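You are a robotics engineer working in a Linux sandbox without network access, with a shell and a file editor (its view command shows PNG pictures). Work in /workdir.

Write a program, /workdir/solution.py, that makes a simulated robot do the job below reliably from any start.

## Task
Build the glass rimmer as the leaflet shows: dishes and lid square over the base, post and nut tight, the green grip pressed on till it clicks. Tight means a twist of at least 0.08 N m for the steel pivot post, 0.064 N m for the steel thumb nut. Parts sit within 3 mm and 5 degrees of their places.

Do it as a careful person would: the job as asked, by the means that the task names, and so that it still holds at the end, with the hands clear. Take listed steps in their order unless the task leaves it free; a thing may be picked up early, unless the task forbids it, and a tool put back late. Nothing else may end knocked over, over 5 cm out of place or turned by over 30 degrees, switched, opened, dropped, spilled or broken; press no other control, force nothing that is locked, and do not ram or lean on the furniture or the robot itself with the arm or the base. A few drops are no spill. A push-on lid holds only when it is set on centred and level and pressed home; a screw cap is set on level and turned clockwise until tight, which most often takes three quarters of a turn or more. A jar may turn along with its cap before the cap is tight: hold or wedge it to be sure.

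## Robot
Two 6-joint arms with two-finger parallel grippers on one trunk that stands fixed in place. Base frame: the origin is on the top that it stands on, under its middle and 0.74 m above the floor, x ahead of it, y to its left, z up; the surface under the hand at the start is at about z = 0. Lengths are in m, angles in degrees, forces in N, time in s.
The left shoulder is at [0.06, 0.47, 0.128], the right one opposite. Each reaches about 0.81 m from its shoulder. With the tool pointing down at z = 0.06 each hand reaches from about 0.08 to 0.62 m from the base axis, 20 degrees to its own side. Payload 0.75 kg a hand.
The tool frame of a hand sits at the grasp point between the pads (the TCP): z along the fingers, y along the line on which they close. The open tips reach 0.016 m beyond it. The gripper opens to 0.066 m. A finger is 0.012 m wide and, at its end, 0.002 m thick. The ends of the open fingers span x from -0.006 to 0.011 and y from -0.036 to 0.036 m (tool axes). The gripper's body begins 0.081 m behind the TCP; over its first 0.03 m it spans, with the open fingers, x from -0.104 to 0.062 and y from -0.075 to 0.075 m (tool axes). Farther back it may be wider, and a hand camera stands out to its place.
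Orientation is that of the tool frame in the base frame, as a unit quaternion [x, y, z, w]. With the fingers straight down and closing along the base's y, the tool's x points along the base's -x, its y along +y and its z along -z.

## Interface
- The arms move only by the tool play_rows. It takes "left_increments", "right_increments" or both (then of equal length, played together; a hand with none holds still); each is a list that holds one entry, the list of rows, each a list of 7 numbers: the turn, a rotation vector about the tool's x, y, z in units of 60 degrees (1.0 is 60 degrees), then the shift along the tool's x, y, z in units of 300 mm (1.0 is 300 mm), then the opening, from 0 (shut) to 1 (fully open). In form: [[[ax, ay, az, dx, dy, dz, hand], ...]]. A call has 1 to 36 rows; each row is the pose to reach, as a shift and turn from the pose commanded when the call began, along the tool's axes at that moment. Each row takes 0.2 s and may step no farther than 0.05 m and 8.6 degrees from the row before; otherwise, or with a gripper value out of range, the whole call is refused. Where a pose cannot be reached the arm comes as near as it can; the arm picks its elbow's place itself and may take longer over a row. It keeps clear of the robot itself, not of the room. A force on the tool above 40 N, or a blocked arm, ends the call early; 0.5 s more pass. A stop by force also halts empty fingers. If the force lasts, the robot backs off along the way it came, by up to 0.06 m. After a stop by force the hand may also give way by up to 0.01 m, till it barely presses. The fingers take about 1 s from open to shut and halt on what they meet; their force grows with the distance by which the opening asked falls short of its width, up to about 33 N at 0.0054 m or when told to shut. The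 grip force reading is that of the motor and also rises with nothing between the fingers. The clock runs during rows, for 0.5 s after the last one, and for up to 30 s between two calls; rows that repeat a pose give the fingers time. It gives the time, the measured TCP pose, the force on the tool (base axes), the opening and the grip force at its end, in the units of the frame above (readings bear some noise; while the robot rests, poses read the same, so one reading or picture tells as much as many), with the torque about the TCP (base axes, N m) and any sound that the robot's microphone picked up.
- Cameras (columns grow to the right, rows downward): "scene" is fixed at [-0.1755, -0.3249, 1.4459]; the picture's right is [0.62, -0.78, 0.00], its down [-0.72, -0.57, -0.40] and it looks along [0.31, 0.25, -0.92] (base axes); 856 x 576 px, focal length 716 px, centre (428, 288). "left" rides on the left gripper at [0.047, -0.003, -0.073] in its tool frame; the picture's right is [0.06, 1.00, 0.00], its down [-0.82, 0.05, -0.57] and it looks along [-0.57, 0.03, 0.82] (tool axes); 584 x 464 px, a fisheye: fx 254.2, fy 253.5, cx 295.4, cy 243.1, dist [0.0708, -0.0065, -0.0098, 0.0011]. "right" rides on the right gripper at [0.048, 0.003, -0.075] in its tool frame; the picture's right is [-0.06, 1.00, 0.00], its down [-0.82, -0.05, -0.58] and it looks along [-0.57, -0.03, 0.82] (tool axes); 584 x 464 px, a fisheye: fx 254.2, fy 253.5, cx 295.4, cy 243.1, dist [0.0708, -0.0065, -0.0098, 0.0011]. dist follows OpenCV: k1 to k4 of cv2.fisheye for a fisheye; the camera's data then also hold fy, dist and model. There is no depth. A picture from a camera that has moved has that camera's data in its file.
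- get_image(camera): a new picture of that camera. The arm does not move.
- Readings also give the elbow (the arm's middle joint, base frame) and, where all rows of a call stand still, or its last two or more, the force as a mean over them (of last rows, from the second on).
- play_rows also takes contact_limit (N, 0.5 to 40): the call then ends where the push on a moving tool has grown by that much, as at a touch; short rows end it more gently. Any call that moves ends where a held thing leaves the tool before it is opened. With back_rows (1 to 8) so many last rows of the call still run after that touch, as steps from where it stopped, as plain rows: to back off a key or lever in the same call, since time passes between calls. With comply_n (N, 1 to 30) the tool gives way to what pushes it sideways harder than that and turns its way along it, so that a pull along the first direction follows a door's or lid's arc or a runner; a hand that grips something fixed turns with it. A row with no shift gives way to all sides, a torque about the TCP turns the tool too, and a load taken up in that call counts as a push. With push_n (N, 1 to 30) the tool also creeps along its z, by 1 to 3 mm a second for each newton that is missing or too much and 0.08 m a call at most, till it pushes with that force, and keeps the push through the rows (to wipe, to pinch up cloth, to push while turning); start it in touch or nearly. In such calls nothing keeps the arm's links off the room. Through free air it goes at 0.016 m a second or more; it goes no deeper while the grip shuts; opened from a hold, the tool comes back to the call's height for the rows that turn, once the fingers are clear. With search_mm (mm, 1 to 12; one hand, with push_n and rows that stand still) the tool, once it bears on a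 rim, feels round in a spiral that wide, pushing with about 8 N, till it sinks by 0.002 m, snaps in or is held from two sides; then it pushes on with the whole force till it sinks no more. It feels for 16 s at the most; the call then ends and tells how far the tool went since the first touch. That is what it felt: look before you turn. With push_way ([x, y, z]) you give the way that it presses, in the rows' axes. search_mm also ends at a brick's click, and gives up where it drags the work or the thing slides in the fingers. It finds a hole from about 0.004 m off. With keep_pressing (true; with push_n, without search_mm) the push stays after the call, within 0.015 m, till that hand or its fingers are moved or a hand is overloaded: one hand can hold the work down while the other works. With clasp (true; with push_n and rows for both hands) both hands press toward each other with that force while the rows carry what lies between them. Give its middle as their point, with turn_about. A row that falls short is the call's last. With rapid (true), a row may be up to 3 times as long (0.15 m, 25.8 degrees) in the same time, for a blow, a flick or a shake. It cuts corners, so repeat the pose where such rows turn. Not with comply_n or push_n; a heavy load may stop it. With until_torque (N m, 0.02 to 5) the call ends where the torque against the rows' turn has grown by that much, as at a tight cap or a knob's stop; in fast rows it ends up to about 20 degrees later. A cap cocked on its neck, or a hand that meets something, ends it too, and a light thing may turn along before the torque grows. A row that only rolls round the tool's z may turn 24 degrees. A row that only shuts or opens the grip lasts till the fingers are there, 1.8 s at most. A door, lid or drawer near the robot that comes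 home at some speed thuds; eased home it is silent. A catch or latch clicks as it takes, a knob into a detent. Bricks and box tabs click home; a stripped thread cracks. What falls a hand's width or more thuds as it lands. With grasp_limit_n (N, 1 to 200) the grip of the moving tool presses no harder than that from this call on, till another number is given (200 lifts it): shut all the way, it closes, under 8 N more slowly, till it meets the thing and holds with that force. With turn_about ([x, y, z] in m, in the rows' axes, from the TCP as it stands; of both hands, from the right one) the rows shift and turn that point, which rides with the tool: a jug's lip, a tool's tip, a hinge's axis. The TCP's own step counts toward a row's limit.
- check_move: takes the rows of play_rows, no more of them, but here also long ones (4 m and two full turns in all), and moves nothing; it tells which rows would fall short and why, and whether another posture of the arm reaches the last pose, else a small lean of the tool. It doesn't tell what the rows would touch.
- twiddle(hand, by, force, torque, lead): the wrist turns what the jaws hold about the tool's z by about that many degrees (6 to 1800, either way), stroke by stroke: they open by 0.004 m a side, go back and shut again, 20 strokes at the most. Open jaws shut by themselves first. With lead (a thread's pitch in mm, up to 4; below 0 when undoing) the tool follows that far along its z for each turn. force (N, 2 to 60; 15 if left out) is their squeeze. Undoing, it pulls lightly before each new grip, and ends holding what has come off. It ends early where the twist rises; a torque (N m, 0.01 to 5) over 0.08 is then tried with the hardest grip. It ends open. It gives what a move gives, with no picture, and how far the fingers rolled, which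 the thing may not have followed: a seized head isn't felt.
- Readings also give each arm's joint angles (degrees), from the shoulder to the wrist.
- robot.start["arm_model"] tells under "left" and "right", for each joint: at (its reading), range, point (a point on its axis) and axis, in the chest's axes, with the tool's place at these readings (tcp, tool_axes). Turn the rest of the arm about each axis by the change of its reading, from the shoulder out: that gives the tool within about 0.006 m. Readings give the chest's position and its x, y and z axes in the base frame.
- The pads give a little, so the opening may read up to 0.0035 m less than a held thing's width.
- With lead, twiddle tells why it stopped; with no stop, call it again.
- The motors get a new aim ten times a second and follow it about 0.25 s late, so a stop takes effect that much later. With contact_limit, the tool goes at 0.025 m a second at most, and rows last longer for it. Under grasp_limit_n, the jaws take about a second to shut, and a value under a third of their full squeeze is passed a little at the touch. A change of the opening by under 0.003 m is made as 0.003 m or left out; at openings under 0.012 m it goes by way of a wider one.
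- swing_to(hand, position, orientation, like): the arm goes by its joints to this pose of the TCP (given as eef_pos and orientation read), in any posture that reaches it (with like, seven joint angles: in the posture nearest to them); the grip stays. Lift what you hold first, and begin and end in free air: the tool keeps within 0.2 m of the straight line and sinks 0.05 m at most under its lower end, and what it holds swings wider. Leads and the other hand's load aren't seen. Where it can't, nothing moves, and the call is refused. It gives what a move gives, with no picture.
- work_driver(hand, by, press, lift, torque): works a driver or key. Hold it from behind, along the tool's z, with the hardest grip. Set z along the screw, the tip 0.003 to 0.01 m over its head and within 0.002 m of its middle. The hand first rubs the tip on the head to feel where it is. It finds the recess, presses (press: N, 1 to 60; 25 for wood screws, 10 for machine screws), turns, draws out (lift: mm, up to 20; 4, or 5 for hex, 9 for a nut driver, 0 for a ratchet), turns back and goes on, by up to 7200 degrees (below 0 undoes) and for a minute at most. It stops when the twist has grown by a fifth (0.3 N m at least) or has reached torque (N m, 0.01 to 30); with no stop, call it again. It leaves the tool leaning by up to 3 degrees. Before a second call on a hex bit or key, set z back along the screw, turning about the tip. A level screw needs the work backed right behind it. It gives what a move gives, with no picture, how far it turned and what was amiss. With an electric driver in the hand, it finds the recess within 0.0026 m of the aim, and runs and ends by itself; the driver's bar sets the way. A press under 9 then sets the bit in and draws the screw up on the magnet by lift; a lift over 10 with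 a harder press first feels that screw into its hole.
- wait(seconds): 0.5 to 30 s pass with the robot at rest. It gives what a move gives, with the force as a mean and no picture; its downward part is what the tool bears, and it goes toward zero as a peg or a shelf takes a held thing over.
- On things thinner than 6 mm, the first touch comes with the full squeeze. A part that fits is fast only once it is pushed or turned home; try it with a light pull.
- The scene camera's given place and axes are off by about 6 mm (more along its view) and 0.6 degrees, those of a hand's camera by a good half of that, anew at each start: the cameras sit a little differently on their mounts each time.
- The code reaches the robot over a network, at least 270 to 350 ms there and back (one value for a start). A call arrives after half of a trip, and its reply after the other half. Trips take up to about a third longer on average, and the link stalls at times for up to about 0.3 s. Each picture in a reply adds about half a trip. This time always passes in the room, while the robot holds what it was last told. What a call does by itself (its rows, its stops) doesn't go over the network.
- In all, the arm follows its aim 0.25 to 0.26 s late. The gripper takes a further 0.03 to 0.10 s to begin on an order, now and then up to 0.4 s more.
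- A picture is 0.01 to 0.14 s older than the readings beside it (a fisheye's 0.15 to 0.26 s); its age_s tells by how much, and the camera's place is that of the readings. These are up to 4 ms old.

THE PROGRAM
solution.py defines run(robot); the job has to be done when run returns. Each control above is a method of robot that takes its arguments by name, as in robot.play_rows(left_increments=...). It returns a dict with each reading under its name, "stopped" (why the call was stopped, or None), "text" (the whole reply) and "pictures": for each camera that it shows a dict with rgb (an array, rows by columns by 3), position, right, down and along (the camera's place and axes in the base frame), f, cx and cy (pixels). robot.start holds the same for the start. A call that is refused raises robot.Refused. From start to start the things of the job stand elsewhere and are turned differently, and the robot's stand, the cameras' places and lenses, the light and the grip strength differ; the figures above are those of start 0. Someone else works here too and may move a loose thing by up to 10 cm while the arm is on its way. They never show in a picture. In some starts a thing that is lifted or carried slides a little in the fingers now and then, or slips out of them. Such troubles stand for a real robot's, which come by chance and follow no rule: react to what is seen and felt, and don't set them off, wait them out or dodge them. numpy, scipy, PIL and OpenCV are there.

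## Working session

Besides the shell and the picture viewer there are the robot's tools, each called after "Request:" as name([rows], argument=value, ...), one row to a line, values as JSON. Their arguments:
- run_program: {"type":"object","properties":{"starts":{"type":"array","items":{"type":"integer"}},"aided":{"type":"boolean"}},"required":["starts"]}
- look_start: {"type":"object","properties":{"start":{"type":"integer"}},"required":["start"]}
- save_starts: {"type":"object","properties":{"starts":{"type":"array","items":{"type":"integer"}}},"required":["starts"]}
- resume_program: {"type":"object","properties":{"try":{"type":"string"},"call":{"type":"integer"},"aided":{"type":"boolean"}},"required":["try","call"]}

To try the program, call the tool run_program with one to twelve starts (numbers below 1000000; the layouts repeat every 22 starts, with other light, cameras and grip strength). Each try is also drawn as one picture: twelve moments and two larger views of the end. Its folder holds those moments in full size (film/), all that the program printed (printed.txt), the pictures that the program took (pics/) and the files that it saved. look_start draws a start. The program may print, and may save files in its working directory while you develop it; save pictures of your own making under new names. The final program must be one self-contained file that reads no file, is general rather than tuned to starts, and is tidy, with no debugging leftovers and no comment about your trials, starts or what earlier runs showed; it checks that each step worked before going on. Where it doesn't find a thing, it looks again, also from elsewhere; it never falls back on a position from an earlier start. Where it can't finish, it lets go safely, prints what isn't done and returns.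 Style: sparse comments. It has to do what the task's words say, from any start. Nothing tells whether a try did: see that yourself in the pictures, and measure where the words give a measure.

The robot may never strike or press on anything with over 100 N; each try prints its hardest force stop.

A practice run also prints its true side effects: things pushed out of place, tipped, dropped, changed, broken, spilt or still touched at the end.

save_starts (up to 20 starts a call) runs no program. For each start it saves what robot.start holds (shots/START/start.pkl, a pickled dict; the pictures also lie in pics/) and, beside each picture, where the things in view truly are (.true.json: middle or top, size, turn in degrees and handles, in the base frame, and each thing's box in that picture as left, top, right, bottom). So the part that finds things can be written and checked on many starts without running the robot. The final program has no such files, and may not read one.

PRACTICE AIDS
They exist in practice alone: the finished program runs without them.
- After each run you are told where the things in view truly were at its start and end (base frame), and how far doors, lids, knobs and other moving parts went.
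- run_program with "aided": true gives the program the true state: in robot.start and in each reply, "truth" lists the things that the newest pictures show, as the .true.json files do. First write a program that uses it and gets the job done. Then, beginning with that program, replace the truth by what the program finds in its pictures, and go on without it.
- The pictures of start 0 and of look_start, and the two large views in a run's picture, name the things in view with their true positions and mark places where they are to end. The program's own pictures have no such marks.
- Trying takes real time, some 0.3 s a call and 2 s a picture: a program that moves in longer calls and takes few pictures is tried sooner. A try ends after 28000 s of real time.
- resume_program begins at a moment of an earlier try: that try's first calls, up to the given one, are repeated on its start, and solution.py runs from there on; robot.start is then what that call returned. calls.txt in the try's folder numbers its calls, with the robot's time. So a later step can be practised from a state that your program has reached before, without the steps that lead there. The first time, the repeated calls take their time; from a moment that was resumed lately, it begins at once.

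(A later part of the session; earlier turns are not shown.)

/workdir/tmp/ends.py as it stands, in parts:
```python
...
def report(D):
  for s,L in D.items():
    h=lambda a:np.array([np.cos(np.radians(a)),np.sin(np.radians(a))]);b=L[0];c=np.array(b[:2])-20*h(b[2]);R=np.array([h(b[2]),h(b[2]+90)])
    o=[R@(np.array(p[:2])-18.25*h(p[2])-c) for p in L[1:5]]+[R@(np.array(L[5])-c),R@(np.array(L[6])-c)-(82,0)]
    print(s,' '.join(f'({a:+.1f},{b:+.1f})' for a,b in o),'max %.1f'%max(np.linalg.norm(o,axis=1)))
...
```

Request:
run_program(starts=[244,256,257,258,259,260,261,262,263,264,265,266], aided=false)

```text
start 244: the program ran to its end; ended at 1548 s after 859 calls; force stops 0; side effects: none; picture: runs/060_start244/film.png
truly, at the start (base frame, m): black rimmer base middle [0.256, 0.028, 0.013], turned -145.0 degrees; yellow sponge ring middle [0.444, -0.455, 0.018], turned 89.0 degrees; white salt dish middle [0.227, -0.261, 0.02], turned -127.0 degrees; brass spacer middle [0.373, 0.257, 0.015], turned -28.0 degrees; pink sugar dish middle [0.426, 0.385, 0.02], turned -90.0 degrees; brass spacer middle [0.389, 0.194, 0.015], turned 93.0 degrees; red spice dish middle [0.275, 0.357, 0.02], turned 87.0 degrees; brass spacer middle [0.187, 0.219, 0.012], turned -85.0 degrees; black rimmer lid middle [0.445, -0.285, 0.022], turned -177.0 degrees; steel pivot post middle [0.297, -0.444, 0.062], turned 177.0 degrees; steel thumb nut middle [0.448, 0.233, 0.018], turned 180.0 degrees; green lid grip middle [0.247, -0.449, 0.019], turned -18.0 degrees; left rimmer board middle [0.348, 0.328, 0.005], turned -90.0 degrees; right rimmer board middle [0.343, -0.352, 0.011], turned -93.0 degrees; rimmer leaflet middle [0.616, 0.383, 0.133],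 turned -90.0 degrees
truly, at the end (base frame, m): black rimmer base middle [0.248, 0.001, 0.013], turned 175.0 degrees; white salt dish middle [0.249, 0.002, 0.037], turned 176.0 degrees; brass spacer middle [0.185, 0.006, 0.086], turned -121.0 degrees; pink sugar dish middle [0.249, 0.001, 0.059], turned 175.0 degrees; brass spacer middle [0.186, 0.006, 0.042], turned 8.0 degrees; red spice dish middle [0.249, 0.001, 0.081], turned 175.0 degrees; black rimmer lid middle [0.249, 0.001, 0.105], turned 175.0 degrees; steel pivot post middle [0.185, 0.006, 0.061], turned 164.0 degrees; steel thumb nut middle [0.185, 0.006, 0.109], turned 16.0 degrees; green lid grip middle [0.267, -0.001, 0.118], turned -38.0 degrees; right rimmer board middle [0.342, -0.352, 0.011], turned -93.0 degrees; left rimmer board middle [0.351, 0.326, 0.005], turned -89.0 degrees; rimmer leaflet middle [0.616, 0.383, 0.133], turned -90.0 degrees
The rimmer is built.

start 256: the program ran to its end; ended at 1670 s after 876 calls; force stops 0; side effects: none; picture: runs/060_start256/film.png
truly, at the start (base frame, m): black rimmer base middle [0.213, -0.023, 0.013], turned 116.0 degrees; yellow sponge ring middle [0.439, -0.455, 0.018], turned -58.0 degrees; white salt dish middle [0.197, -0.267, 0.019], turned -117.0 degrees; brass spacer middle [0.348, 0.272, 0.015], turned 97.0 degrees; pink sugar dish middle [0.426, 0.385, 0.02], turned -90.0 degrees; brass spacer middle [0.196, 0.243, 0.015], turned 93.0 degrees; red spice dish middle [0.24, 0.466, 0.02], turned 20.0 degrees; brass spacer middle [0.279, 0.185, 0.015], turned -123.0 degrees; black rimmer lid middle [0.487, -0.255, 0.022], turned -177.0 degrees; steel pivot post middle [0.312, -0.43, 0.062], turned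 177.0 degrees; steel thumb nut middle [0.407, 0.185, 0.018], turned -169.0 degrees; green lid grip middle [0.325, -0.277, 0.019], turned 26.0 degrees; left rimmer board middle [0.348, 0.328, 0.005], turned -90.0 degrees; right rimmer board middle [0.357, -0.338, 0.011], turned -93.0 degrees; red t-shirt middle [0.429, -0.732, 0.042], its own corners (two of the hem, then the upper outer ends) [[0.306, -0.734, 0.004], [0.444, -0.712, 0.001], [0.337, -0.858, 0.002], [0.356, -0.67, 0.001]], the middle of its top edge [0.558, -0.762, 0.004], 13% lying open; rimmer leaflet middle [0.616, 0.383, 0.133], turned -90.0 degrees
truly, at the end (base frame, m): black rimmer base middle [0.246, 0.0, 0.013], turned 167.0 degrees; white salt dish middle [0.248, -0.001, 0.037], turned 167.0 degrees; brass spacer middle [0.186, 0.014, 0.042], turned -12.0 degrees; pink sugar dish middle [0.247, -0.001, 0.059], turned 166.0 degrees; brass spacer middle [0.185, 0.014, 0.064], turned 146.0 degrees; red spice dish middle [0.248, 0.0, 0.081], turned 167.0 degrees; brass spacer middle [0.186, 0.013, 0.086], turned 152.0 degrees; black rimmer lid middle [0.248, -0.002, 0.105], turned 166.0 degrees; steel pivot post middle [0.185, 0.014, 0.061], turned 26.0 degrees; steel thumb nut middle [0.185, 0.014, 0.109], turned 88.0 degrees; green lid grip middle [0.266, -0.006, 0.118], turned -152.0 degrees; left rimmer board middle [0.348, 0.328, 0.005], turned -90.0 degrees; right rimmer board middle [0.357, -0.338, 0.011], turned -93.0 degrees; rimmer leaflet middle [0.616, 0.383, 0.133], turned -90.0 degrees
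The rimmer is built.

start 257: the program ran to its end; ended at 1809 s after 987 calls; force stops 0; side effects: none; picture: runs/060_start257/film.png
truly, at the start (base frame, m): black rimmer base middle [0.281, 0.081, 0.013], turned -162.0 degrees; yellow sponge ring middle [0.452, -0.396, 0.018], turned -160.0 degrees; white salt dish middle [0.172, -0.291, 0.019], turned -4.0 degrees; brass spacer middle [0.354, 0.242, 0.015], turned 121.0 degrees; pink sugar dish middle [0.404, 0.439, 0.02], turned -83.0 degrees; brass spacer middle [0.303, 0.247, 0.015], turned 125.0 degrees; red spice dish middle [0.244, 0.435, 0.02], turned 179.0 degrees; brass spacer middle [0.214, 0.216, 0.015], turned 97.0 degrees; black rimmer lid middle [0.343, -0.185, 0.022], turned 91.0 degrees; steel pivot post middle [0.315, -0.423, 0.062], turned -172.0 degrees; steel thumb nut middle [0.479, 0.319, 0.018], turned -125.0 degrees; green lid grip middle [0.208, -0.448, 0.019], turned 73.0 degrees; left rimmer board middle [0.333, 0.374, 0.005], turned -83.0 degrees; right rimmer board middle [0.342, -0.324, 0.011], turned -82.0 degrees; rimmer leaflet middle [0.616, 0.383, 0.133], turned -90.0 degrees
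truly, at the end (base frame, m): black rimmer base middle [0.255, -0.002, 0.013], turned 177.0 degrees; white salt dish middle [0.257, -0.001, 0.037], turned 178.0 degrees; brass spacer middle [0.193, 0.0, 0.042], turned -81.0 degrees; pink sugar dish middle [0.256, -0.002, 0.059], turned 178.0 degrees; brass spacer middle [0.193, 0.0, 0.086], turned -75.0 degrees; red spice dish middle [0.256, -0.002, 0.081], turned 178.0 degrees; brass spacer middle [0.193, 0.001, 0.064], turned -89.0 degrees; black rimmer lid middle [0.257, -0.002, 0.105], turned 178.0 degrees; steel pivot post middle [0.193, 0.0, 0.061], turned 54.0 degrees; steel thumb nut middle [0.193, 0.0, 0.109], turned -36.0 degrees; green lid grip middle [0.275, -0.003, 0.118], turned 55.0 degrees; right rimmer board middle [0.341, -0.324, 0.011], turned -83.0 degrees; left rimmer board middle [0.333, 0.374, 0.005], turned -83.0 degrees; rimmer leaflet middle [0.616, 0.383, 0.133], turned -90.0 degrees
Trouble: the left arm stopped: stopped in row 2 (left hand): the held thing left the tool; the commanded pose is now the measured one.
Trouble: the left arm stopped: stopped in row 2 (left hand): the held thing left the tool; the commanded pose is now the measured one.
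The rimmer is built.

start 258: the program ran to its end; ended at 1873 s after 1002 calls; force stops 0; side effects: none; picture: runs/060_start258/film.png
truly, at the start (base frame, m): black rimmer base middle [0.212, -0.027, 0.013], turned -49.0 degrees; yellow sponge ring middle [0.487, -0.441, 0.018], turned 103.0 degrees; white salt dish middle [0.22, -0.286, 0.02], turned -159.0 degrees; brass spacer middle [0.319, 0.244, 0.015], turned -57.0 degrees; pink sugar dish middle [0.426, 0.385, 0.02], turned -90.0 degrees; brass spacer middle [0.327, 0.199, 0.015], turned 89.0 degrees; red spice dish middle [0.27, 0.385, 0.02], turned -90.0 degrees; brass spacer middle [0.253, 0.216, 0.015], turned -143.0 degrees; black rimmer lid middle [0.427, -0.279, 0.022], turned -86.0 degrees; steel pivot post middle [0.322, -0.45, 0.062], turned -176.0 degrees; steel thumb nut middle [0.185, 0.208, 0.013], turned -80.0 degrees; green lid grip middle [0.369, -0.468, 0.019], turned 97.0 degrees; left rimmer board middle [0.348, 0.328, 0.005], turned -90.0 degrees; rimmer leaflet middle [0.616, 0.383, 0.133], turned -90.0 degrees; right rimmer board middle [0.355, -0.352, 0.011], turned -86.0 degrees
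truly, at the end (base frame, m): black rimmer base middle [0.266, -0.008, 0.013], turned 165.0 degrees; white salt dish middle [0.268, -0.008, 0.037], turned 166.0 degrees; brass spacer middle [0.206, 0.007, 0.042], turned 6.0 degrees; pink sugar dish middle [0.268, -0.009, 0.059], turned 166.0 degrees; brass spacer middle [0.206, 0.007, 0.064], turned -110.0 degrees; red spice dish middle [0.267, -0.008, 0.081], turned 166.0 degrees; brass spacer middle [0.205, 0.007, 0.086], turned 132.0 degrees; black rimmer lid middle [0.267, -0.009, 0.105], turned 166.0 degrees; steel pivot post middle [0.206, 0.007, 0.061], turned -71.0 degrees; steel thumb nut middle [0.206, 0.007, 0.109], turned -88.0 degrees; green lid grip middle [0.285, -0.013, 0.118], turned -155.0 degrees; left rimmer board middle [0.354, 0.33, 0.005], turned -90.0 degrees; right rimmer board middle [0.354, -0.352, 0.011], turned -86.0 degrees; rimmer leaflet middle [0.616, 0.383, 0.133], turned -90.0 degrees
Trouble: the pink dish isn't where it was.
The rimmer is built.

start 259: the program ran to its end; ended at 1884 s after 1045 calls; force stops 0; side effects: none; picture: runs/060_start259/film.png
truly, at the start (base frame, m): black rimmer base middle [0.251, -0.021, 0.013], turned -148.0 degrees; yellow sponge ring middle [0.489, -0.465, 0.018], turned 120.0 degrees; white salt dish middle [0.177, -0.264, 0.018], turned 58.0 degrees; brass spacer middle [0.42, 0.253, 0.015], turned 1.0 degrees; pink sugar dish middle [0.409, 0.37, 0.02], turned -89.0 degrees; brass spacer middle [0.272, 0.19, 0.015], turned 16.0 degrees; red spice dish middle [0.231, 0.453, 0.02], turned 83.0 degrees; brass spacer middle [0.194, 0.226, 0.015], turned -172.0 degrees; black rimmer lid middle [0.455,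 -0.272, 0.022], turned -139.0 degrees; steel pivot post middle [0.306, -0.446, 0.062], turned 179.0 degrees; steel thumb nut middle [0.466, 0.247, 0.018], turned -1.0 degrees; green lid grip middle [0.204, -0.439, 0.019], turned 11.0 degrees; right rimmer board middle [0.347, -0.352, 0.011], turned -91.0 degrees; left rimmer board middle [0.332, 0.313, 0.005], turned -89.0 degrees; red t-shirt middle [0.429, -0.732, 0.042], its own corners (two of the hem, then the upper outer ends) [[0.306, -0.734, 0.004], [0.444, -0.712, 0.001], [0.337, -0.858, 0.002], [0.356, -0.67, 0.001]], the middle of its top edge [0.558, -0.762, 0.004], 13% lying open; rimmer leaflet middle [0.607, 0.367, 0.133], turned -89.0 degrees
truly, at the end (base frame, m): black rimmer base middle [0.244, -0.002, 0.013], turned 174.0 degrees; white salt dish middle [0.246, -0.002, 0.037], turned 173.0 degrees; brass spacer middle [0.182, 0.005, 0.042], turned 31.0 degrees; pink sugar dish middle [0.245, -0.002, 0.059], turned 174.0 degrees; brass spacer middle [0.182, 0.005, 0.086], turned -175.0 degrees; red spice dish middle [0.246, -0.002, 0.081], turned 174.0 degrees; brass spacer middle [0.182, 0.005, 0.064], turned -122.0 degrees; black rimmer lid middle [0.245, -0.001, 0.105], turned 174.0 degrees; steel pivot post middle [0.182, 0.005, 0.061], turned 169.0 degrees; steel thumb nut middle [0.182, 0.005, 0.109], turned 137.0 degrees; green lid grip middle [0.263, -0.003, 0.118], turned -13.0 degrees; left rimmer board middle [0.332, 0.313, 0.005], turned -89.0 degrees; right rimmer board middle [0.347, -0.352, 0.011], turned -91.0 degrees; rimmer leaflet middle [0.607, 0.367, 0.133], turned -89.0 degrees
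Trouble: the left arm stopped: stopped in row 1 (left hand): the held thing left the tool; the commanded pose is now the measured one.
Trouble: the black base isn't where it was.
The rimmer is built.

start 260: the program ran to its end; ended at 1688 s after 902 calls; force stops 0; side effects: none; picture: runs/060_start260/film.png
truly, at the start (base frame, m): black rimmer base middle [0.251, -0.001, 0.013], turned 24.0 degrees; yellow sponge ring middle [0.471, -0.454, 0.018], turned 26.0 degrees; white salt dish middle [0.199, -0.289, 0.02], turned 137.0 degrees; brass spacer middle [0.392, 0.185, 0.015], turned -49.0 degrees; pink sugar dish middle [0.426, 0.385, 0.02], turned -90.0 degrees; brass spacer middle [0.322, 0.275, 0.015], turned 132.0 degrees; red spice dish middle [0.27, 0.385, 0.02], turned -90.0 degrees; brass spacer middle [0.211, 0.204, 0.015], turned 95.0 degrees; black rimmer lid middle [0.494, -0.226, 0.022], turned 131.0 degrees; steel pivot post middle [0.309, -0.427, 0.062], turned 176.0 degrees; steel thumb nut middle [0.456, 0.259, 0.018], turned -135.0 degrees; green lid grip middle [0.412, -0.351, 0.019], turned -100.0 degrees; left rimmer board middle [0.348, 0.328, 0.005], turned -90.0 degrees; right rimmer board middle [0.355, -0.335, 0.011], turned -94.0 degrees; rimmer leaflet middle [0.619, 0.369, 0.133], turned -91.0 degrees
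truly, at the end (base frame, m): black rimmer base middle [0.234, 0.0, 0.013], turned 170.0 degrees; white salt dish middle [0.236, 0.0, 0.037], turned 171.0 degrees; brass spacer middle [0.173, 0.011, 0.042], turned 104.0 degrees; pink sugar dish middle [0.236, -0.001, 0.059], turned 171.0 degrees; brass spacer middle [0.173, 0.01, 0.064], turned -74.0 degrees; red spice dish middle [0.236, 0.001, 0.081], turned 171.0 degrees; brass spacer middle [0.173, 0.01, 0.086], turned 24.0 degrees; black rimmer lid middle [0.236, 0.0, 0.105], turned 171.0 degrees; steel pivot post middle [0.173, 0.01, 0.061], turned 66.0 degrees; steel thumb nut middle [0.173, 0.01, 0.109], turned -56.0 degrees; green lid grip middle [0.254, -0.003, 0.118], turned 108.0 degrees; left rimmer board middle [0.356, 0.328, 0.005], turned -90.0 degrees; right rimmer board middle [0.353, -0.335, 0.011], turned -94.0 degrees; rimmer leaflet middle [0.619, 0.369, 0.133], turned -91.0 degrees
The rimmer is built.

start 261: the program ran to its end; ended at 1665 s after 895 calls; force stops 0; side effects: none; picture: runs/060_start261/film.png
truly, at the start (base frame, m): black rimmer base middle [0.232, 0.031, 0.013], turned 161.0 degrees; yellow sponge ring middle [0.513, -0.465, 0.018], turned -77.0 degrees; white salt dish middle [0.226, -0.347, 0.02], turned -88.0 degrees; brass spacer middle [0.309, 0.2, 0.015], turned -148.0 degrees; pink sugar dish middle [0.427, 0.383, 0.02], turned -90.0 degrees; brass spacer middle [0.278, 0.258, 0.015], turned 92.0 degrees; red spice dish middle [0.271, 0.384, 0.02], turned -90.0 degrees; brass spacer middle [0.187, 0.214, 0.012], turned 163.0 degrees; black rimmer lid middle [0.449, -0.265, 0.022], turned 161.0 degrees; steel pivot post middle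 [0.318, -0.463, 0.062], turned -174.0 degrees; steel thumb nut middle [0.464, 0.268, 0.018], turned 149.0 degrees; green lid grip middle [0.382, -0.472, 0.019], turned -177.0 degrees; left rimmer board middle [0.348, 0.327, 0.005], turned -90.0 degrees; right rimmer board middle [0.348, -0.364, 0.011], turned -84.0 degrees; rimmer leaflet middle [0.62, 0.38, 0.133], turned -89.0 degrees
truly, at the end (base frame, m): black rimmer base middle [0.235, 0.002, 0.013], turned 163.0 degrees; white salt dish middle [0.236, 0.001, 0.037], turned 164.0 degrees; brass spacer middle [0.175, 0.02, 0.086], turned 4.0 degrees; pink sugar dish middle [0.236, 0.002, 0.059], turned 164.0 degrees; brass spacer middle [0.175, 0.019, 0.064], turned -2.0 degrees; red spice dish middle [0.236, 0.002, 0.081], turned 164.0 degrees; brass spacer middle [0.176, 0.02, 0.042], turned 180.0 degrees; black rimmer lid middle [0.236, 0.001, 0.105], turned 163.0 degrees; steel pivot post middle [0.175, 0.02, 0.061], turned -60.0 degrees; steel thumb nut middle [0.175, 0.02, 0.109], turned -78.0 degrees; green lid grip middle [0.254, -0.004, 0.118], turned -69.0 degrees; left rimmer board middle [0.355, 0.327, 0.005], turned -91.0 degrees; right rimmer board middle [0.347, -0.364, 0.011], turned -84.0 degrees; rimmer leaflet middle [0.62, 0.38, 0.133], turned -89.0 degrees
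The rimmer is built.

start 262: the program ran to its end; ended at 1696 s after 917 calls; force stops 0; side effects: none; picture: runs/060_start262/film.png
truly, at the start (base frame, m): black rimmer base middle [0.247, -0.039, 0.013], turned -40.0 degrees; yellow sponge ring middle [0.462, -0.461, 0.018], turned -163.0 degrees; white salt dish middle [0.222, -0.266, 0.02], turned 1.0 degrees; brass spacer middle [0.396, 0.277, 0.015], turned -115.0 degrees; pink sugar dish middle [0.426, 0.385, 0.02], turned -90.0 degrees; brass spacer middle [0.257, 0.191, 0.015], turned -171.0 degrees; red spice dish middle [0.233, 0.423, 0.02], turned -111.0 degrees; brass spacer middle [0.184, 0.24, 0.011], turned 57.0 degrees; black rimmer lid middle [0.502, -0.236, 0.022], turned -49.0 degrees; steel pivot post middle [0.315, -0.449, 0.062], turned -179.0 degrees; steel thumb nut middle [0.466, 0.22, 0.018], turned 154.0 degrees; green lid grip middle [0.35, -0.337, 0.019], turned 36.0 degrees; left rimmer board middle [0.348, 0.328, 0.005], turned -90.0 degrees; right rimmer board middle [0.353, -0.354, 0.011], turned -89.0 degrees; rimmer leaflet middle [0.616, 0.383, 0.133], turned -90.0 degrees
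truly, at the end (base frame, m): black rimmer base middle [0.25, -0.006, 0.013], turned 175.0 degrees; white salt dish middle [0.252, -0.006, 0.037], turned 175.0 degrees; brass spacer middle [0.188, -0.001, 0.064], turned 133.0 degrees; pink sugar dish middle [0.251, -0.007, 0.059], turned 174.0 degrees; brass spacer middle [0.188, -0.001, 0.086], turned 114.0 degrees; red spice dish middle [0.252, -0.006, 0.081], turned 175.0 degrees; brass spacer middle [0.188, -0.001, 0.042], turned 64.0 degrees; black rimmer lid middle [0.251, -0.007, 0.105], turned 174.0 degrees; steel pivot post middle [0.188, 0.0, 0.061], turned -62.0 degrees; steel thumb nut middle [0.188, 0.0, 0.109], turned -54.0 degrees; green lid grip middle [0.269, -0.009, 0.118], turned 135.0 degrees; left rimmer board middle [0.347, 0.328, 0.005], turned -90.0 degrees; right rimmer board middle [0.352, -0.352, 0.011], turned -90.0 degrees; rimmer leaflet middle [0.616, 0.383, 0.133], turned -90.0 degrees
The rimmer is built.

start 263: the program ran to its end; ended at 1628 s after 876 calls; force stops 0; side effects: none; picture: runs/060_start263/film.png
truly, at the start (base frame, m): black rimmer base middle [0.221, 0.043, 0.013], turned 164.0 degrees; yellow sponge ring middle [0.441, -0.47, 0.018], turned -79.0 degrees; white salt dish middle [0.165, -0.262, 0.018], turned -11.0 degrees; brass spacer middle [0.375, 0.269, 0.015], turned -108.0 degrees; pink sugar dish middle [0.412, 0.428, 0.02], turned -85.0 degrees; brass spacer middle [0.321, 0.194, 0.015], turned -87.0 degrees; red spice dish middle [0.27, 0.385, 0.02], turned -90.0 degrees; brass spacer middle [0.284, 0.241, 0.015], turned 28.0 degrees; black rimmer lid middle [0.355, -0.249, 0.022], turned -100.0 degrees; steel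 pivot post middle [0.295, -0.439, 0.062], turned 178.0 degrees; steel thumb nut middle [0.401, 0.215, 0.018], turned -154.0 degrees; green lid grip middle [0.481, -0.355, 0.019], turned 39.0 degrees; left rimmer board middle [0.348, 0.328, 0.005], turned -90.0 degrees; right rimmer board middle [0.339, -0.346, 0.011], turned -92.0 degrees; rimmer leaflet middle [0.616, 0.383, 0.133], turned -90.0 degrees
truly, at the end (base frame, m): black rimmer base middle [0.242, 0.002, 0.013], turned 163.0 degrees; white salt dish middle [0.243, 0.002, 0.037], turned 163.0 degrees; brass spacer middle [0.182, 0.02, 0.042], turned 149.0 degrees; pink sugar dish middle [0.243, 0.002, 0.059], turned 163.0 degrees; red spice dish middle [0.243, 0.001, 0.081], turned 163.0 degrees; black rimmer lid middle [0.243, 0.002, 0.105], turned 163.0 degrees; steel pivot post middle [0.182, 0.021, 0.061], turned 150.0 degrees; steel thumb nut middle [0.182, 0.021, 0.109], turned 102.0 degrees; green lid grip middle [0.261, -0.003, 0.118], turned 127.0 degrees; right rimmer board middle [0.339, -0.346, 0.011], turned -92.0 degrees; left rimmer board middle [0.352, 0.327, 0.005], turned -90.0 degrees; rimmer leaflet middle [0.616, 0.383, 0.133], turned -90.0 degrees
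The rimmer is built.

start 264: the program ran to its end; ended at 2236 s after 1094 calls; force stops 0; side effects: none; picture: runs/060_start264/film.png
truly, at the start (base frame, m): black rimmer base middle [0.263, 0.028, 0.013], turned 144.0 degrees; yellow sponge ring middle [0.453, -0.416, 0.018], turned -59.0 degrees; white salt dish middle [0.182, -0.336, 0.019], turned 179.0 degrees; brass spacer middle [0.48, 0.288, 0.015], turned -90.0 degrees; pink sugar dish middle [0.411, 0.427, 0.02], turned -87.0 degrees; brass spacer middle [0.293, 0.231, 0.015], turned -86.0 degrees; red spice dish middle [0.256, 0.418, 0.02], turned -87.0 degrees; brass spacer middle [0.183, 0.227, 0.012], turned -14.0 degrees; black rimmer lid middle [0.378, -0.191, 0.022], turned 72.0 degrees; steel pivot post middle [0.319, -0.45, 0.062], turned -175.0 degrees; steel thumb nut middle [0.237, 0.216, 0.018], turned 139.0 degrees; green lid grip middle [0.339, -0.399, 0.019], turned -161.0 degrees; left rimmer board middle [0.337, 0.366, 0.005], turned -87.0 degrees; right rimmer board middle [0.351, -0.352, 0.011], turned -85.0 degrees; rimmer leaflet middle [0.616, 0.383, 0.133], turned -90.0 degrees
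truly, at the end (base frame, m): black rimmer base middle [0.252, -0.003, 0.013], turned 169.0 degrees; white salt dish middle [0.254, -0.003, 0.037], turned 169.0 degrees; brass spacer middle [0.191, 0.009, 0.042], turned 45.0 degrees; pink sugar dish middle [0.254, -0.003, 0.059], turned 169.0 degrees; brass spacer middle [0.191, 0.009, 0.086], turned 70.0 degrees; red spice dish middle [0.253, -0.003, 0.081], turned 169.0 degrees; brass spacer middle [0.191, 0.01, 0.064], turned -10.0 degrees; black rimmer lid middle [0.253, -0.004, 0.105], turned 168.0 degrees; steel pivot post middle [0.191, 0.009, 0.061], turned -63.0 degrees; steel thumb nut middle [0.191, 0.009, 0.109], turned -55.0 degrees; green lid grip middle [0.271, -0.008, 0.118], turned -49.0 degrees; right rimmer board middle [0.35, -0.352, 0.011], turned -85.0 degrees; left rimmer board middle [0.337, 0.366, 0.005], turned -87.0 degrees; rimmer leaflet middle [0.616, 0.383, 0.133], turned -90.0 degrees
Trouble: the steel post is nowhere to be seen.
Trouble: the black base isn't where it was.
The rimmer is built.

start 265: the program ran to its end; ended at 1652 s after 914 calls; force stops 0; side effects: none; picture: runs/060_start265/film.png
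truly, at the start (base frame, m): black rimmer base middle [0.237, 0.028, 0.013], turned 51.0 degrees; yellow sponge ring middle [0.48, -0.46, 0.018], turned 131.0 degrees; white salt dish middle [0.215, -0.302, 0.02], turned -116.0 degrees; brass spacer middle [0.294, 0.234, 0.015], turned -99.0 degrees; pink sugar dish middle [0.421, 0.382, 0.02], turned -89.0 degrees; brass spacer middle [0.335, 0.247, 0.015], turned -176.0 degrees; red spice dish middle [0.225, 0.451, 0.02], turned 106.0 degrees; brass spacer middle [0.193, 0.207, 0.015], turned -9.0 degrees; black rimmer lid middle [0.472, -0.251, 0.022], turned -91.0 degrees; steel pivot post middle [0.299, -0.435, 0.062], turned -180.0 degrees; steel thumb nut middle [0.299, 0.185, 0.018], turned -99.0 degrees; green lid grip middle [0.224, -0.436, 0.019], turned -180.0 degrees; right rimmer board middle [0.338, -0.34, 0.011], turned -90.0 degrees; left rimmer board middle [0.344, 0.325, 0.005], turned -89.0 degrees; red t-shirt middle [0.429, -0.732, 0.042], its own corners (two of the hem, then the upper outer ends) [[0.306, -0.734, 0.004], [0.444, -0.712, 0.001], [0.337, -0.858, 0.002], [0.356, -0.67, 0.001]], the middle of its top edge [0.558, -0.762, 0.004], 13% lying open; rimmer leaflet middle [0.616, 0.383, 0.133], turned -90.0 degrees
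truly, at the end (base frame, m): black rimmer base middle [0.233, -0.005, 0.013], turned 162.0 degrees; white salt dish middle [0.235, -0.005, 0.037], turned 162.0 degrees; brass spacer middle [0.174, 0.015, 0.042], turned 148.0 degrees; pink sugar dish middle [0.234, -0.006, 0.059], turned 161.0 degrees; brass spacer middle [0.174, 0.015, 0.064], turned -30.0 degrees; red spice dish middle [0.234, -0.006, 0.081], turned 162.0 degrees; brass spacer middle [0.174, 0.015, 0.086], turned 154.0 degrees; black rimmer lid middle [0.235, -0.006, 0.105], turned 162.0 degrees; steel pivot post middle [0.174, 0.014, 0.061], turned 151.0 degrees; steel thumb nut middle [0.174, 0.014, 0.109], turned 166.0 degrees; green lid grip middle [0.252, -0.012, 0.118], turned 155.0 degrees; right rimmer board middle [0.338, -0.34, 0.011], turned -90.0 degrees; left rimmer board middle [0.344, 0.325, 0.005], turned -89.0 degrees; rimmer leaflet middle [0.616, 0.383, 0.133], turned -90.0 degrees
Trouble: the left arm stopped: stopped in row 2 (left hand): the held thing left the tool; the commanded pose is now the measured one.
The rimmer is built.

start 266: the program ran to its end; ended at 1579 s after 876 calls; force stops 0; side effects: none; picture: runs/060_start266/film.png
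truly, at the start (base frame, m): black rimmer base middle [0.256, 0.028, 0.013], turned -145.0 degrees; yellow sponge ring middle [0.444, -0.455, 0.018], turned 89.0 degrees; white salt dish middle [0.227, -0.261, 0.02], turned -127.0 degrees; brass spacer middle [0.373, 0.257, 0.015], turned -28.0 degrees; pink sugar dish middle [0.426, 0.385, 0.02], turned -90.0 degrees; brass spacer middle [0.389, 0.194, 0.015], turned 93.0 degrees; red spice dish middle [0.275, 0.357, 0.02], turned 87.0 degrees; brass spacer middle [0.187, 0.219, 0.012], turned -85.0 degrees; black rimmer lid middle [0.445, -0.285, 0.022], turned -177.0 degrees; steel pivot post middle [0.298, -0.444, 0.062], turned 177.0 degrees; steel thumb nut middle [0.448, 0.233, 0.018], turned -180.0 degrees; green lid grip middle [0.247, -0.449, 0.019], turned -18.0 degrees; left rimmer board middle [0.348, 0.328, 0.005], turned -90.0 degrees; rimmer leaflet middle [0.616, 0.383, 0.133], turned -90.0 degrees; right rimmer board middle [0.343, -0.352, 0.011], turned -93.0 degrees
truly, at the end (base frame, m): black rimmer base middle [0.245, 0.003, 0.013], turned 170.0 degrees; white salt dish middle [0.247, 0.003, 0.037], turned 171.0 degrees; brass spacer middle [0.184, 0.013, 0.086], turned 121.0 degrees; pink sugar dish middle [0.246, 0.002, 0.059], turned 170.0 degrees; brass spacer middle [0.184, 0.014, 0.042], turned -108.0 degrees; red spice dish middle [0.246, 0.004, 0.081], turned 171.0 degrees; brass spacer middle [0.183, 0.013, 0.064], turned -76.0 degrees; black rimmer lid middle [0.247, 0.002, 0.105], turned 170.0 degrees; steel pivot post middle [0.183, 0.013, 0.061], turned 161.0 degrees; steel thumb nut middle [0.183, 0.013, 0.109], turned -95.0 degrees; green lid grip middle [0.264, -0.001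, 0.118], turned -39.0 degrees; right rimmer board middle [0.343, -0.352, 0.011], turned -93.0 degrees; left rimmer board middle [0.347, 0.328, 0.005], turned -90.0 degrees; rimmer leaflet middle [0.616, 0.383, 0.133], turned -90.0 degrees
The rimmer is built.
```

```bash
cd /workdir && cmp solution.py tmp/final_v4.py && echo same && cat tmp/ends.py && cat tmp/e59.py | head -20 && ls runs | grep ^060
```

```text
same
import numpy as np
D={220:[(250,4,163),(252,4,164),(251,4,163),(251,4,163),(251,3,163),(268,-3),(190,22)],
221:[(249,6,164),(251,6,164),(251,6,164),(252,7,165),(251,6,164),(268,1),(189,23)],
222:[(245,5,171),(247,6,171),(247,6,171),(247,5,171),(246,4,171),(264,1),(184,15)],
223:[(270,3,-177),(271,3,-177),(271,3,-177),(271,4,-176),(271,3,-177),(289,4),(207,0)],
224:[(252,-7,169),(254,-8,169),(254,-8,169),(254,-7,170),(254,-7,169),(272,-10),(191,4)],
225:[(230,2,164),(231,2,164),(231,1,163),(231,0,162),(230,0,162),(247,-6),(170,19)],
226:[(245,5,171),(247,6,172),(247,4,171),(247,4,171),(246,5,171),(264,2),(183,14)],
227:[(243,6,164),(245,7,165),(245,7,164),(245,5,164),(243,5,164),(261,0),(183,23)],
228:[(232,-3,158),(233,-4,158),(233,-4,158),(232,-4,158),(232,-3,158),(249,-10),(174,21)],
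229:[(241,4,160),(243,3,160),(243,4,160),(243,4,161),(242,3,160),(259,-3),(182,25)],
230:[(255,4,169),(257,5,170),(257,4,168),(256,5,169),(256,5,169),(274,1),(194,16)],
231:[(233,0,166),(234,0,166),(235,0,166),(234,1,167),(234,1,167),(252,-4),(172,15)]}
def report(D):
  for s,L in D.items():
    h=lambda a:np.array([np.cos(np.radians(a)),np.sin(np.radians(a))]);b=L[0];c=np.array(b[:2])-20*h(b[2]);R=np.array([h(b[2]),h(b[2]+90)])
    o=[R@(np.array(p[:2])-18.25*h(p[2])-c) for p in L[1:5]]+[R@(np.array(L[5])-c),R@(np.array(L[6])-c)-(82,0)]
    print(s,' '.join(f'({a:+.1f},{b:+.1f})' for a,b in o),'max %.1f'%max(np.linalg.norm(o,axis=1)))
if __name__=='__main__': print('white pink red lid grip post');report(D)
from ends import report
report({245:[(249,0,172),(250,0,172),(250,0,172),(249,-1,172),(250,-1,172),(268,-4),(187,9)],
246:[(244,1,164),(245,0,164),(245,0,163),(245,1,164),(245,0,163),(262,-5),(184,18)],
247:[(242,2,168),(243,2,168),(243,1,167),(242,2,168),(243,1,167),(261,-3),(181,15)],
248:[(235,3,178),(236,4,179),(236,4,179),(236,4,179),(236,3,178),(254,2),(172,5)],
249:[(244,7,166),(245,7,166),(245,7,166),(245,7,166),(245,7,166),(262,3),(183,23)],
250:[(231,-10,162),(233,-11,162),(233,-10,162),(233,-9,163),(232,-10,162),(250,-16),(172,9)],
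251:[(249,3,167),(249,3,167),(250,2,166),(250,3,168),(250,3,167),(267,-1),(188,17)],
252:[(251,-2,167),(253,-2,168),(253,-3,167),(253,-3,167),(253,-2,167),(271,-6),(190,12)],
253:[(247,-3,167),(248,-4,167),(248,-4,167),(249,-3,168),(248,-3,167),(266,-7),(186,11)],
254:[(241,-6,169),(242,-7,168),(242,-5,169),(242,-5,170),(241,-6,170),(259,-9),(179,6)],
255:[(244,0,174),(246,0,174),(246,0,173),(246,1,175),(245,0,174),(263,-2),(182,7)]})
060_start244
060_start256
060_start257
060_start258
060_start259
060_start260
060_start261
060_start262
060_start263
060_start264
060_start265
060_start266
```

```bash
cd /workdir/tmp && cat > e60.py <<'E'
from ends import report
report({244:[(248,1,175),(249,2,176),(249,1,175),(249,1,175),(249,1,175),(267,-1),(185,6)], 256:[(246,0,167),(248,-1,167),(247,-1,166),(248,0,167),(248,-2,166),(266,-6),(185,14)], 257:[(255,-2,177),(257,-1,178),(256,-2,178),(256,-2,178),(257,-2,178),(275,-3),(193,0)], 258:[(266,-8,165),(268,-8,166),(268,-9,166),(267,-8,166),(267,-9,166),(285,-13),(206,7)], 259:[(244,-2,174),(246,-2,173),(245,-2,174),(246,-2,174),(245,-1,174),(263,-3),(182,5)], 260:[(234,0,170),(236,0,171),(236,-1,171),(236,1,171),(236,0,171),(254,-3),(173,10)], 261:[(235,2,163),(236,1,164),(236,2,164),(236,2,164),(236,1,163),(254,-4),(175,20)], 262:[(250,-6,175),(252,-6,175),(251,-7,174),(252,-6,175),(251,-7,174),(269,-9),(188,0)], 263:[(242,2,163),(243,2,163),(243,2,163),(243,1,163),(243,2,163),(261,-3),(182,21)], 264:[(252,-3,169),(254,-3,169),(254,-3,169),(253,-3,169),(253,-4,168),(271,-8),(191,9)], 265:[(233,-5,162),(235,-5,162),(234,-6,161),(234,-6,162),(235,-6,162),(252,-12),(174,14)], 266:[(245,3,170),(247,3,171),(246,2,170),(246,4,171),(247,2,170),(264,-1),(183,13)]})
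E
python e60.py; cd ..; ls runs/060_start263 runs/060_start264; for d in runs/060_*; do echo "== $d"; cat $d/printed.txt; done
```

```text
244 (+0.8,-1.4) (+0.8,-0.1) (+0.8,-0.1) (+0.8,-0.1) (+0.9,+0.3) (+1.2,+0.5) max 1.6
256 (-0.4,+0.5) (+0.6,+1.1) (-0.2,-0.4) (-0.6,+1.8) (-0.8,+1.3) (+0.6,+0.1) max 1.9
257 (-0.2,-1.4) (+0.8,-0.4) (+0.8,-0.4) (-0.2,-0.4) (-0.0,-0.0) (+0.0,+1.2) max 1.4
258 (-0.2,-0.8) (-0.4,+0.1) (+0.8,-0.6) (+0.5,+0.4) (+0.4,-0.1) (-0.2,+1.0) max 1.1
259 (-0.2,+0.1) (+0.8,-0.1) (-0.2,-0.2) (+0.9,-1.1) (+1.0,-1.0) (+0.4,-0.5) max 1.4
260 (-0.2,-0.7) (-0.4,+0.3) (-0.0,-1.7) (-0.2,-0.7) (-0.2,-0.5) (-0.2,+0.7) max 1.7
261 (+0.5,+0.3) (+0.8,-0.6) (+0.8,-0.6) (+0.5,+0.7) (+0.1,+0.2) (+0.6,+0.3) max 1.0
262 (-0.2,-0.2) (+0.7,+1.2) (-0.2,-0.2) (+0.7,+1.2) (+0.8,+1.3) (+0.3,-0.6) max 1.6
263 (+0.8,-0.3) (+0.8,-0.3) (+0.5,+0.7) (+0.8,-0.3) (+0.4,-0.8) (+0.9,-0.6) max 1.1
264 (-0.2,-0.4) (-0.2,-0.4) (+0.8,-0.2) (+0.6,+1.1) (+0.4,+1.3) (+0.2,-0.1) max 1.3
265 (-0.2,-0.6) (+0.5,+1.0) (+0.5,+0.6) (-0.5,+0.3) (-0.2,+0.8) (-0.0,+0.2) max 1.1
266 (-0.2,-0.7) (+0.6,+0.8) (+0.9,-1.5) (-0.4,+0.6) (+0.6,+0.6) (+0.8,+0.9) max 1.8
runs/060_start263:
calls.txt
film
film.png
pics
printed.txt
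solution.py

runs/060_start264:
calls.txt
film
film.png
pics
printed.txt
solution.py
== runs/060_start244
The rimmer is built.
== runs/060_start256
The rimmer is built.
== runs/060_start257
Trouble: the left arm stopped: stopped in row 2 (left hand): the held thing left the tool; the commanded pose is now the measured one.
Trouble: the left arm stopped: stopped in row 2 (left hand): the held thing left the tool; the commanded pose is now the measured one.
The rimmer is built.
== runs/060_start258
Trouble: the pink dish isn't where it was.
The rimmer is built.
== runs/060_start259
Trouble: the left arm stopped: stopped in row 1 (left hand): the held thing left the tool; the commanded pose is now the measured one.
Trouble: the black base isn't where it was.
The rimmer is built.
== runs/060_start260
The rimmer is built.
== runs/060_start261
The rimmer is built.
== runs/060_start262
The rimmer is built.
== runs/060_start263
The rimmer is built.
== runs/060_start264
Trouble: the steel post is nowhere to be seen.
Trouble: the black base isn't where it was.
The rimmer is built.
== runs/060_start265
Trouble: the left arm stopped: stopped in row 2 (left hand): the held thing left the tool; the commanded pose is now the measured one.
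The rimmer is built.
== runs/060_start266
The rimmer is built.
```

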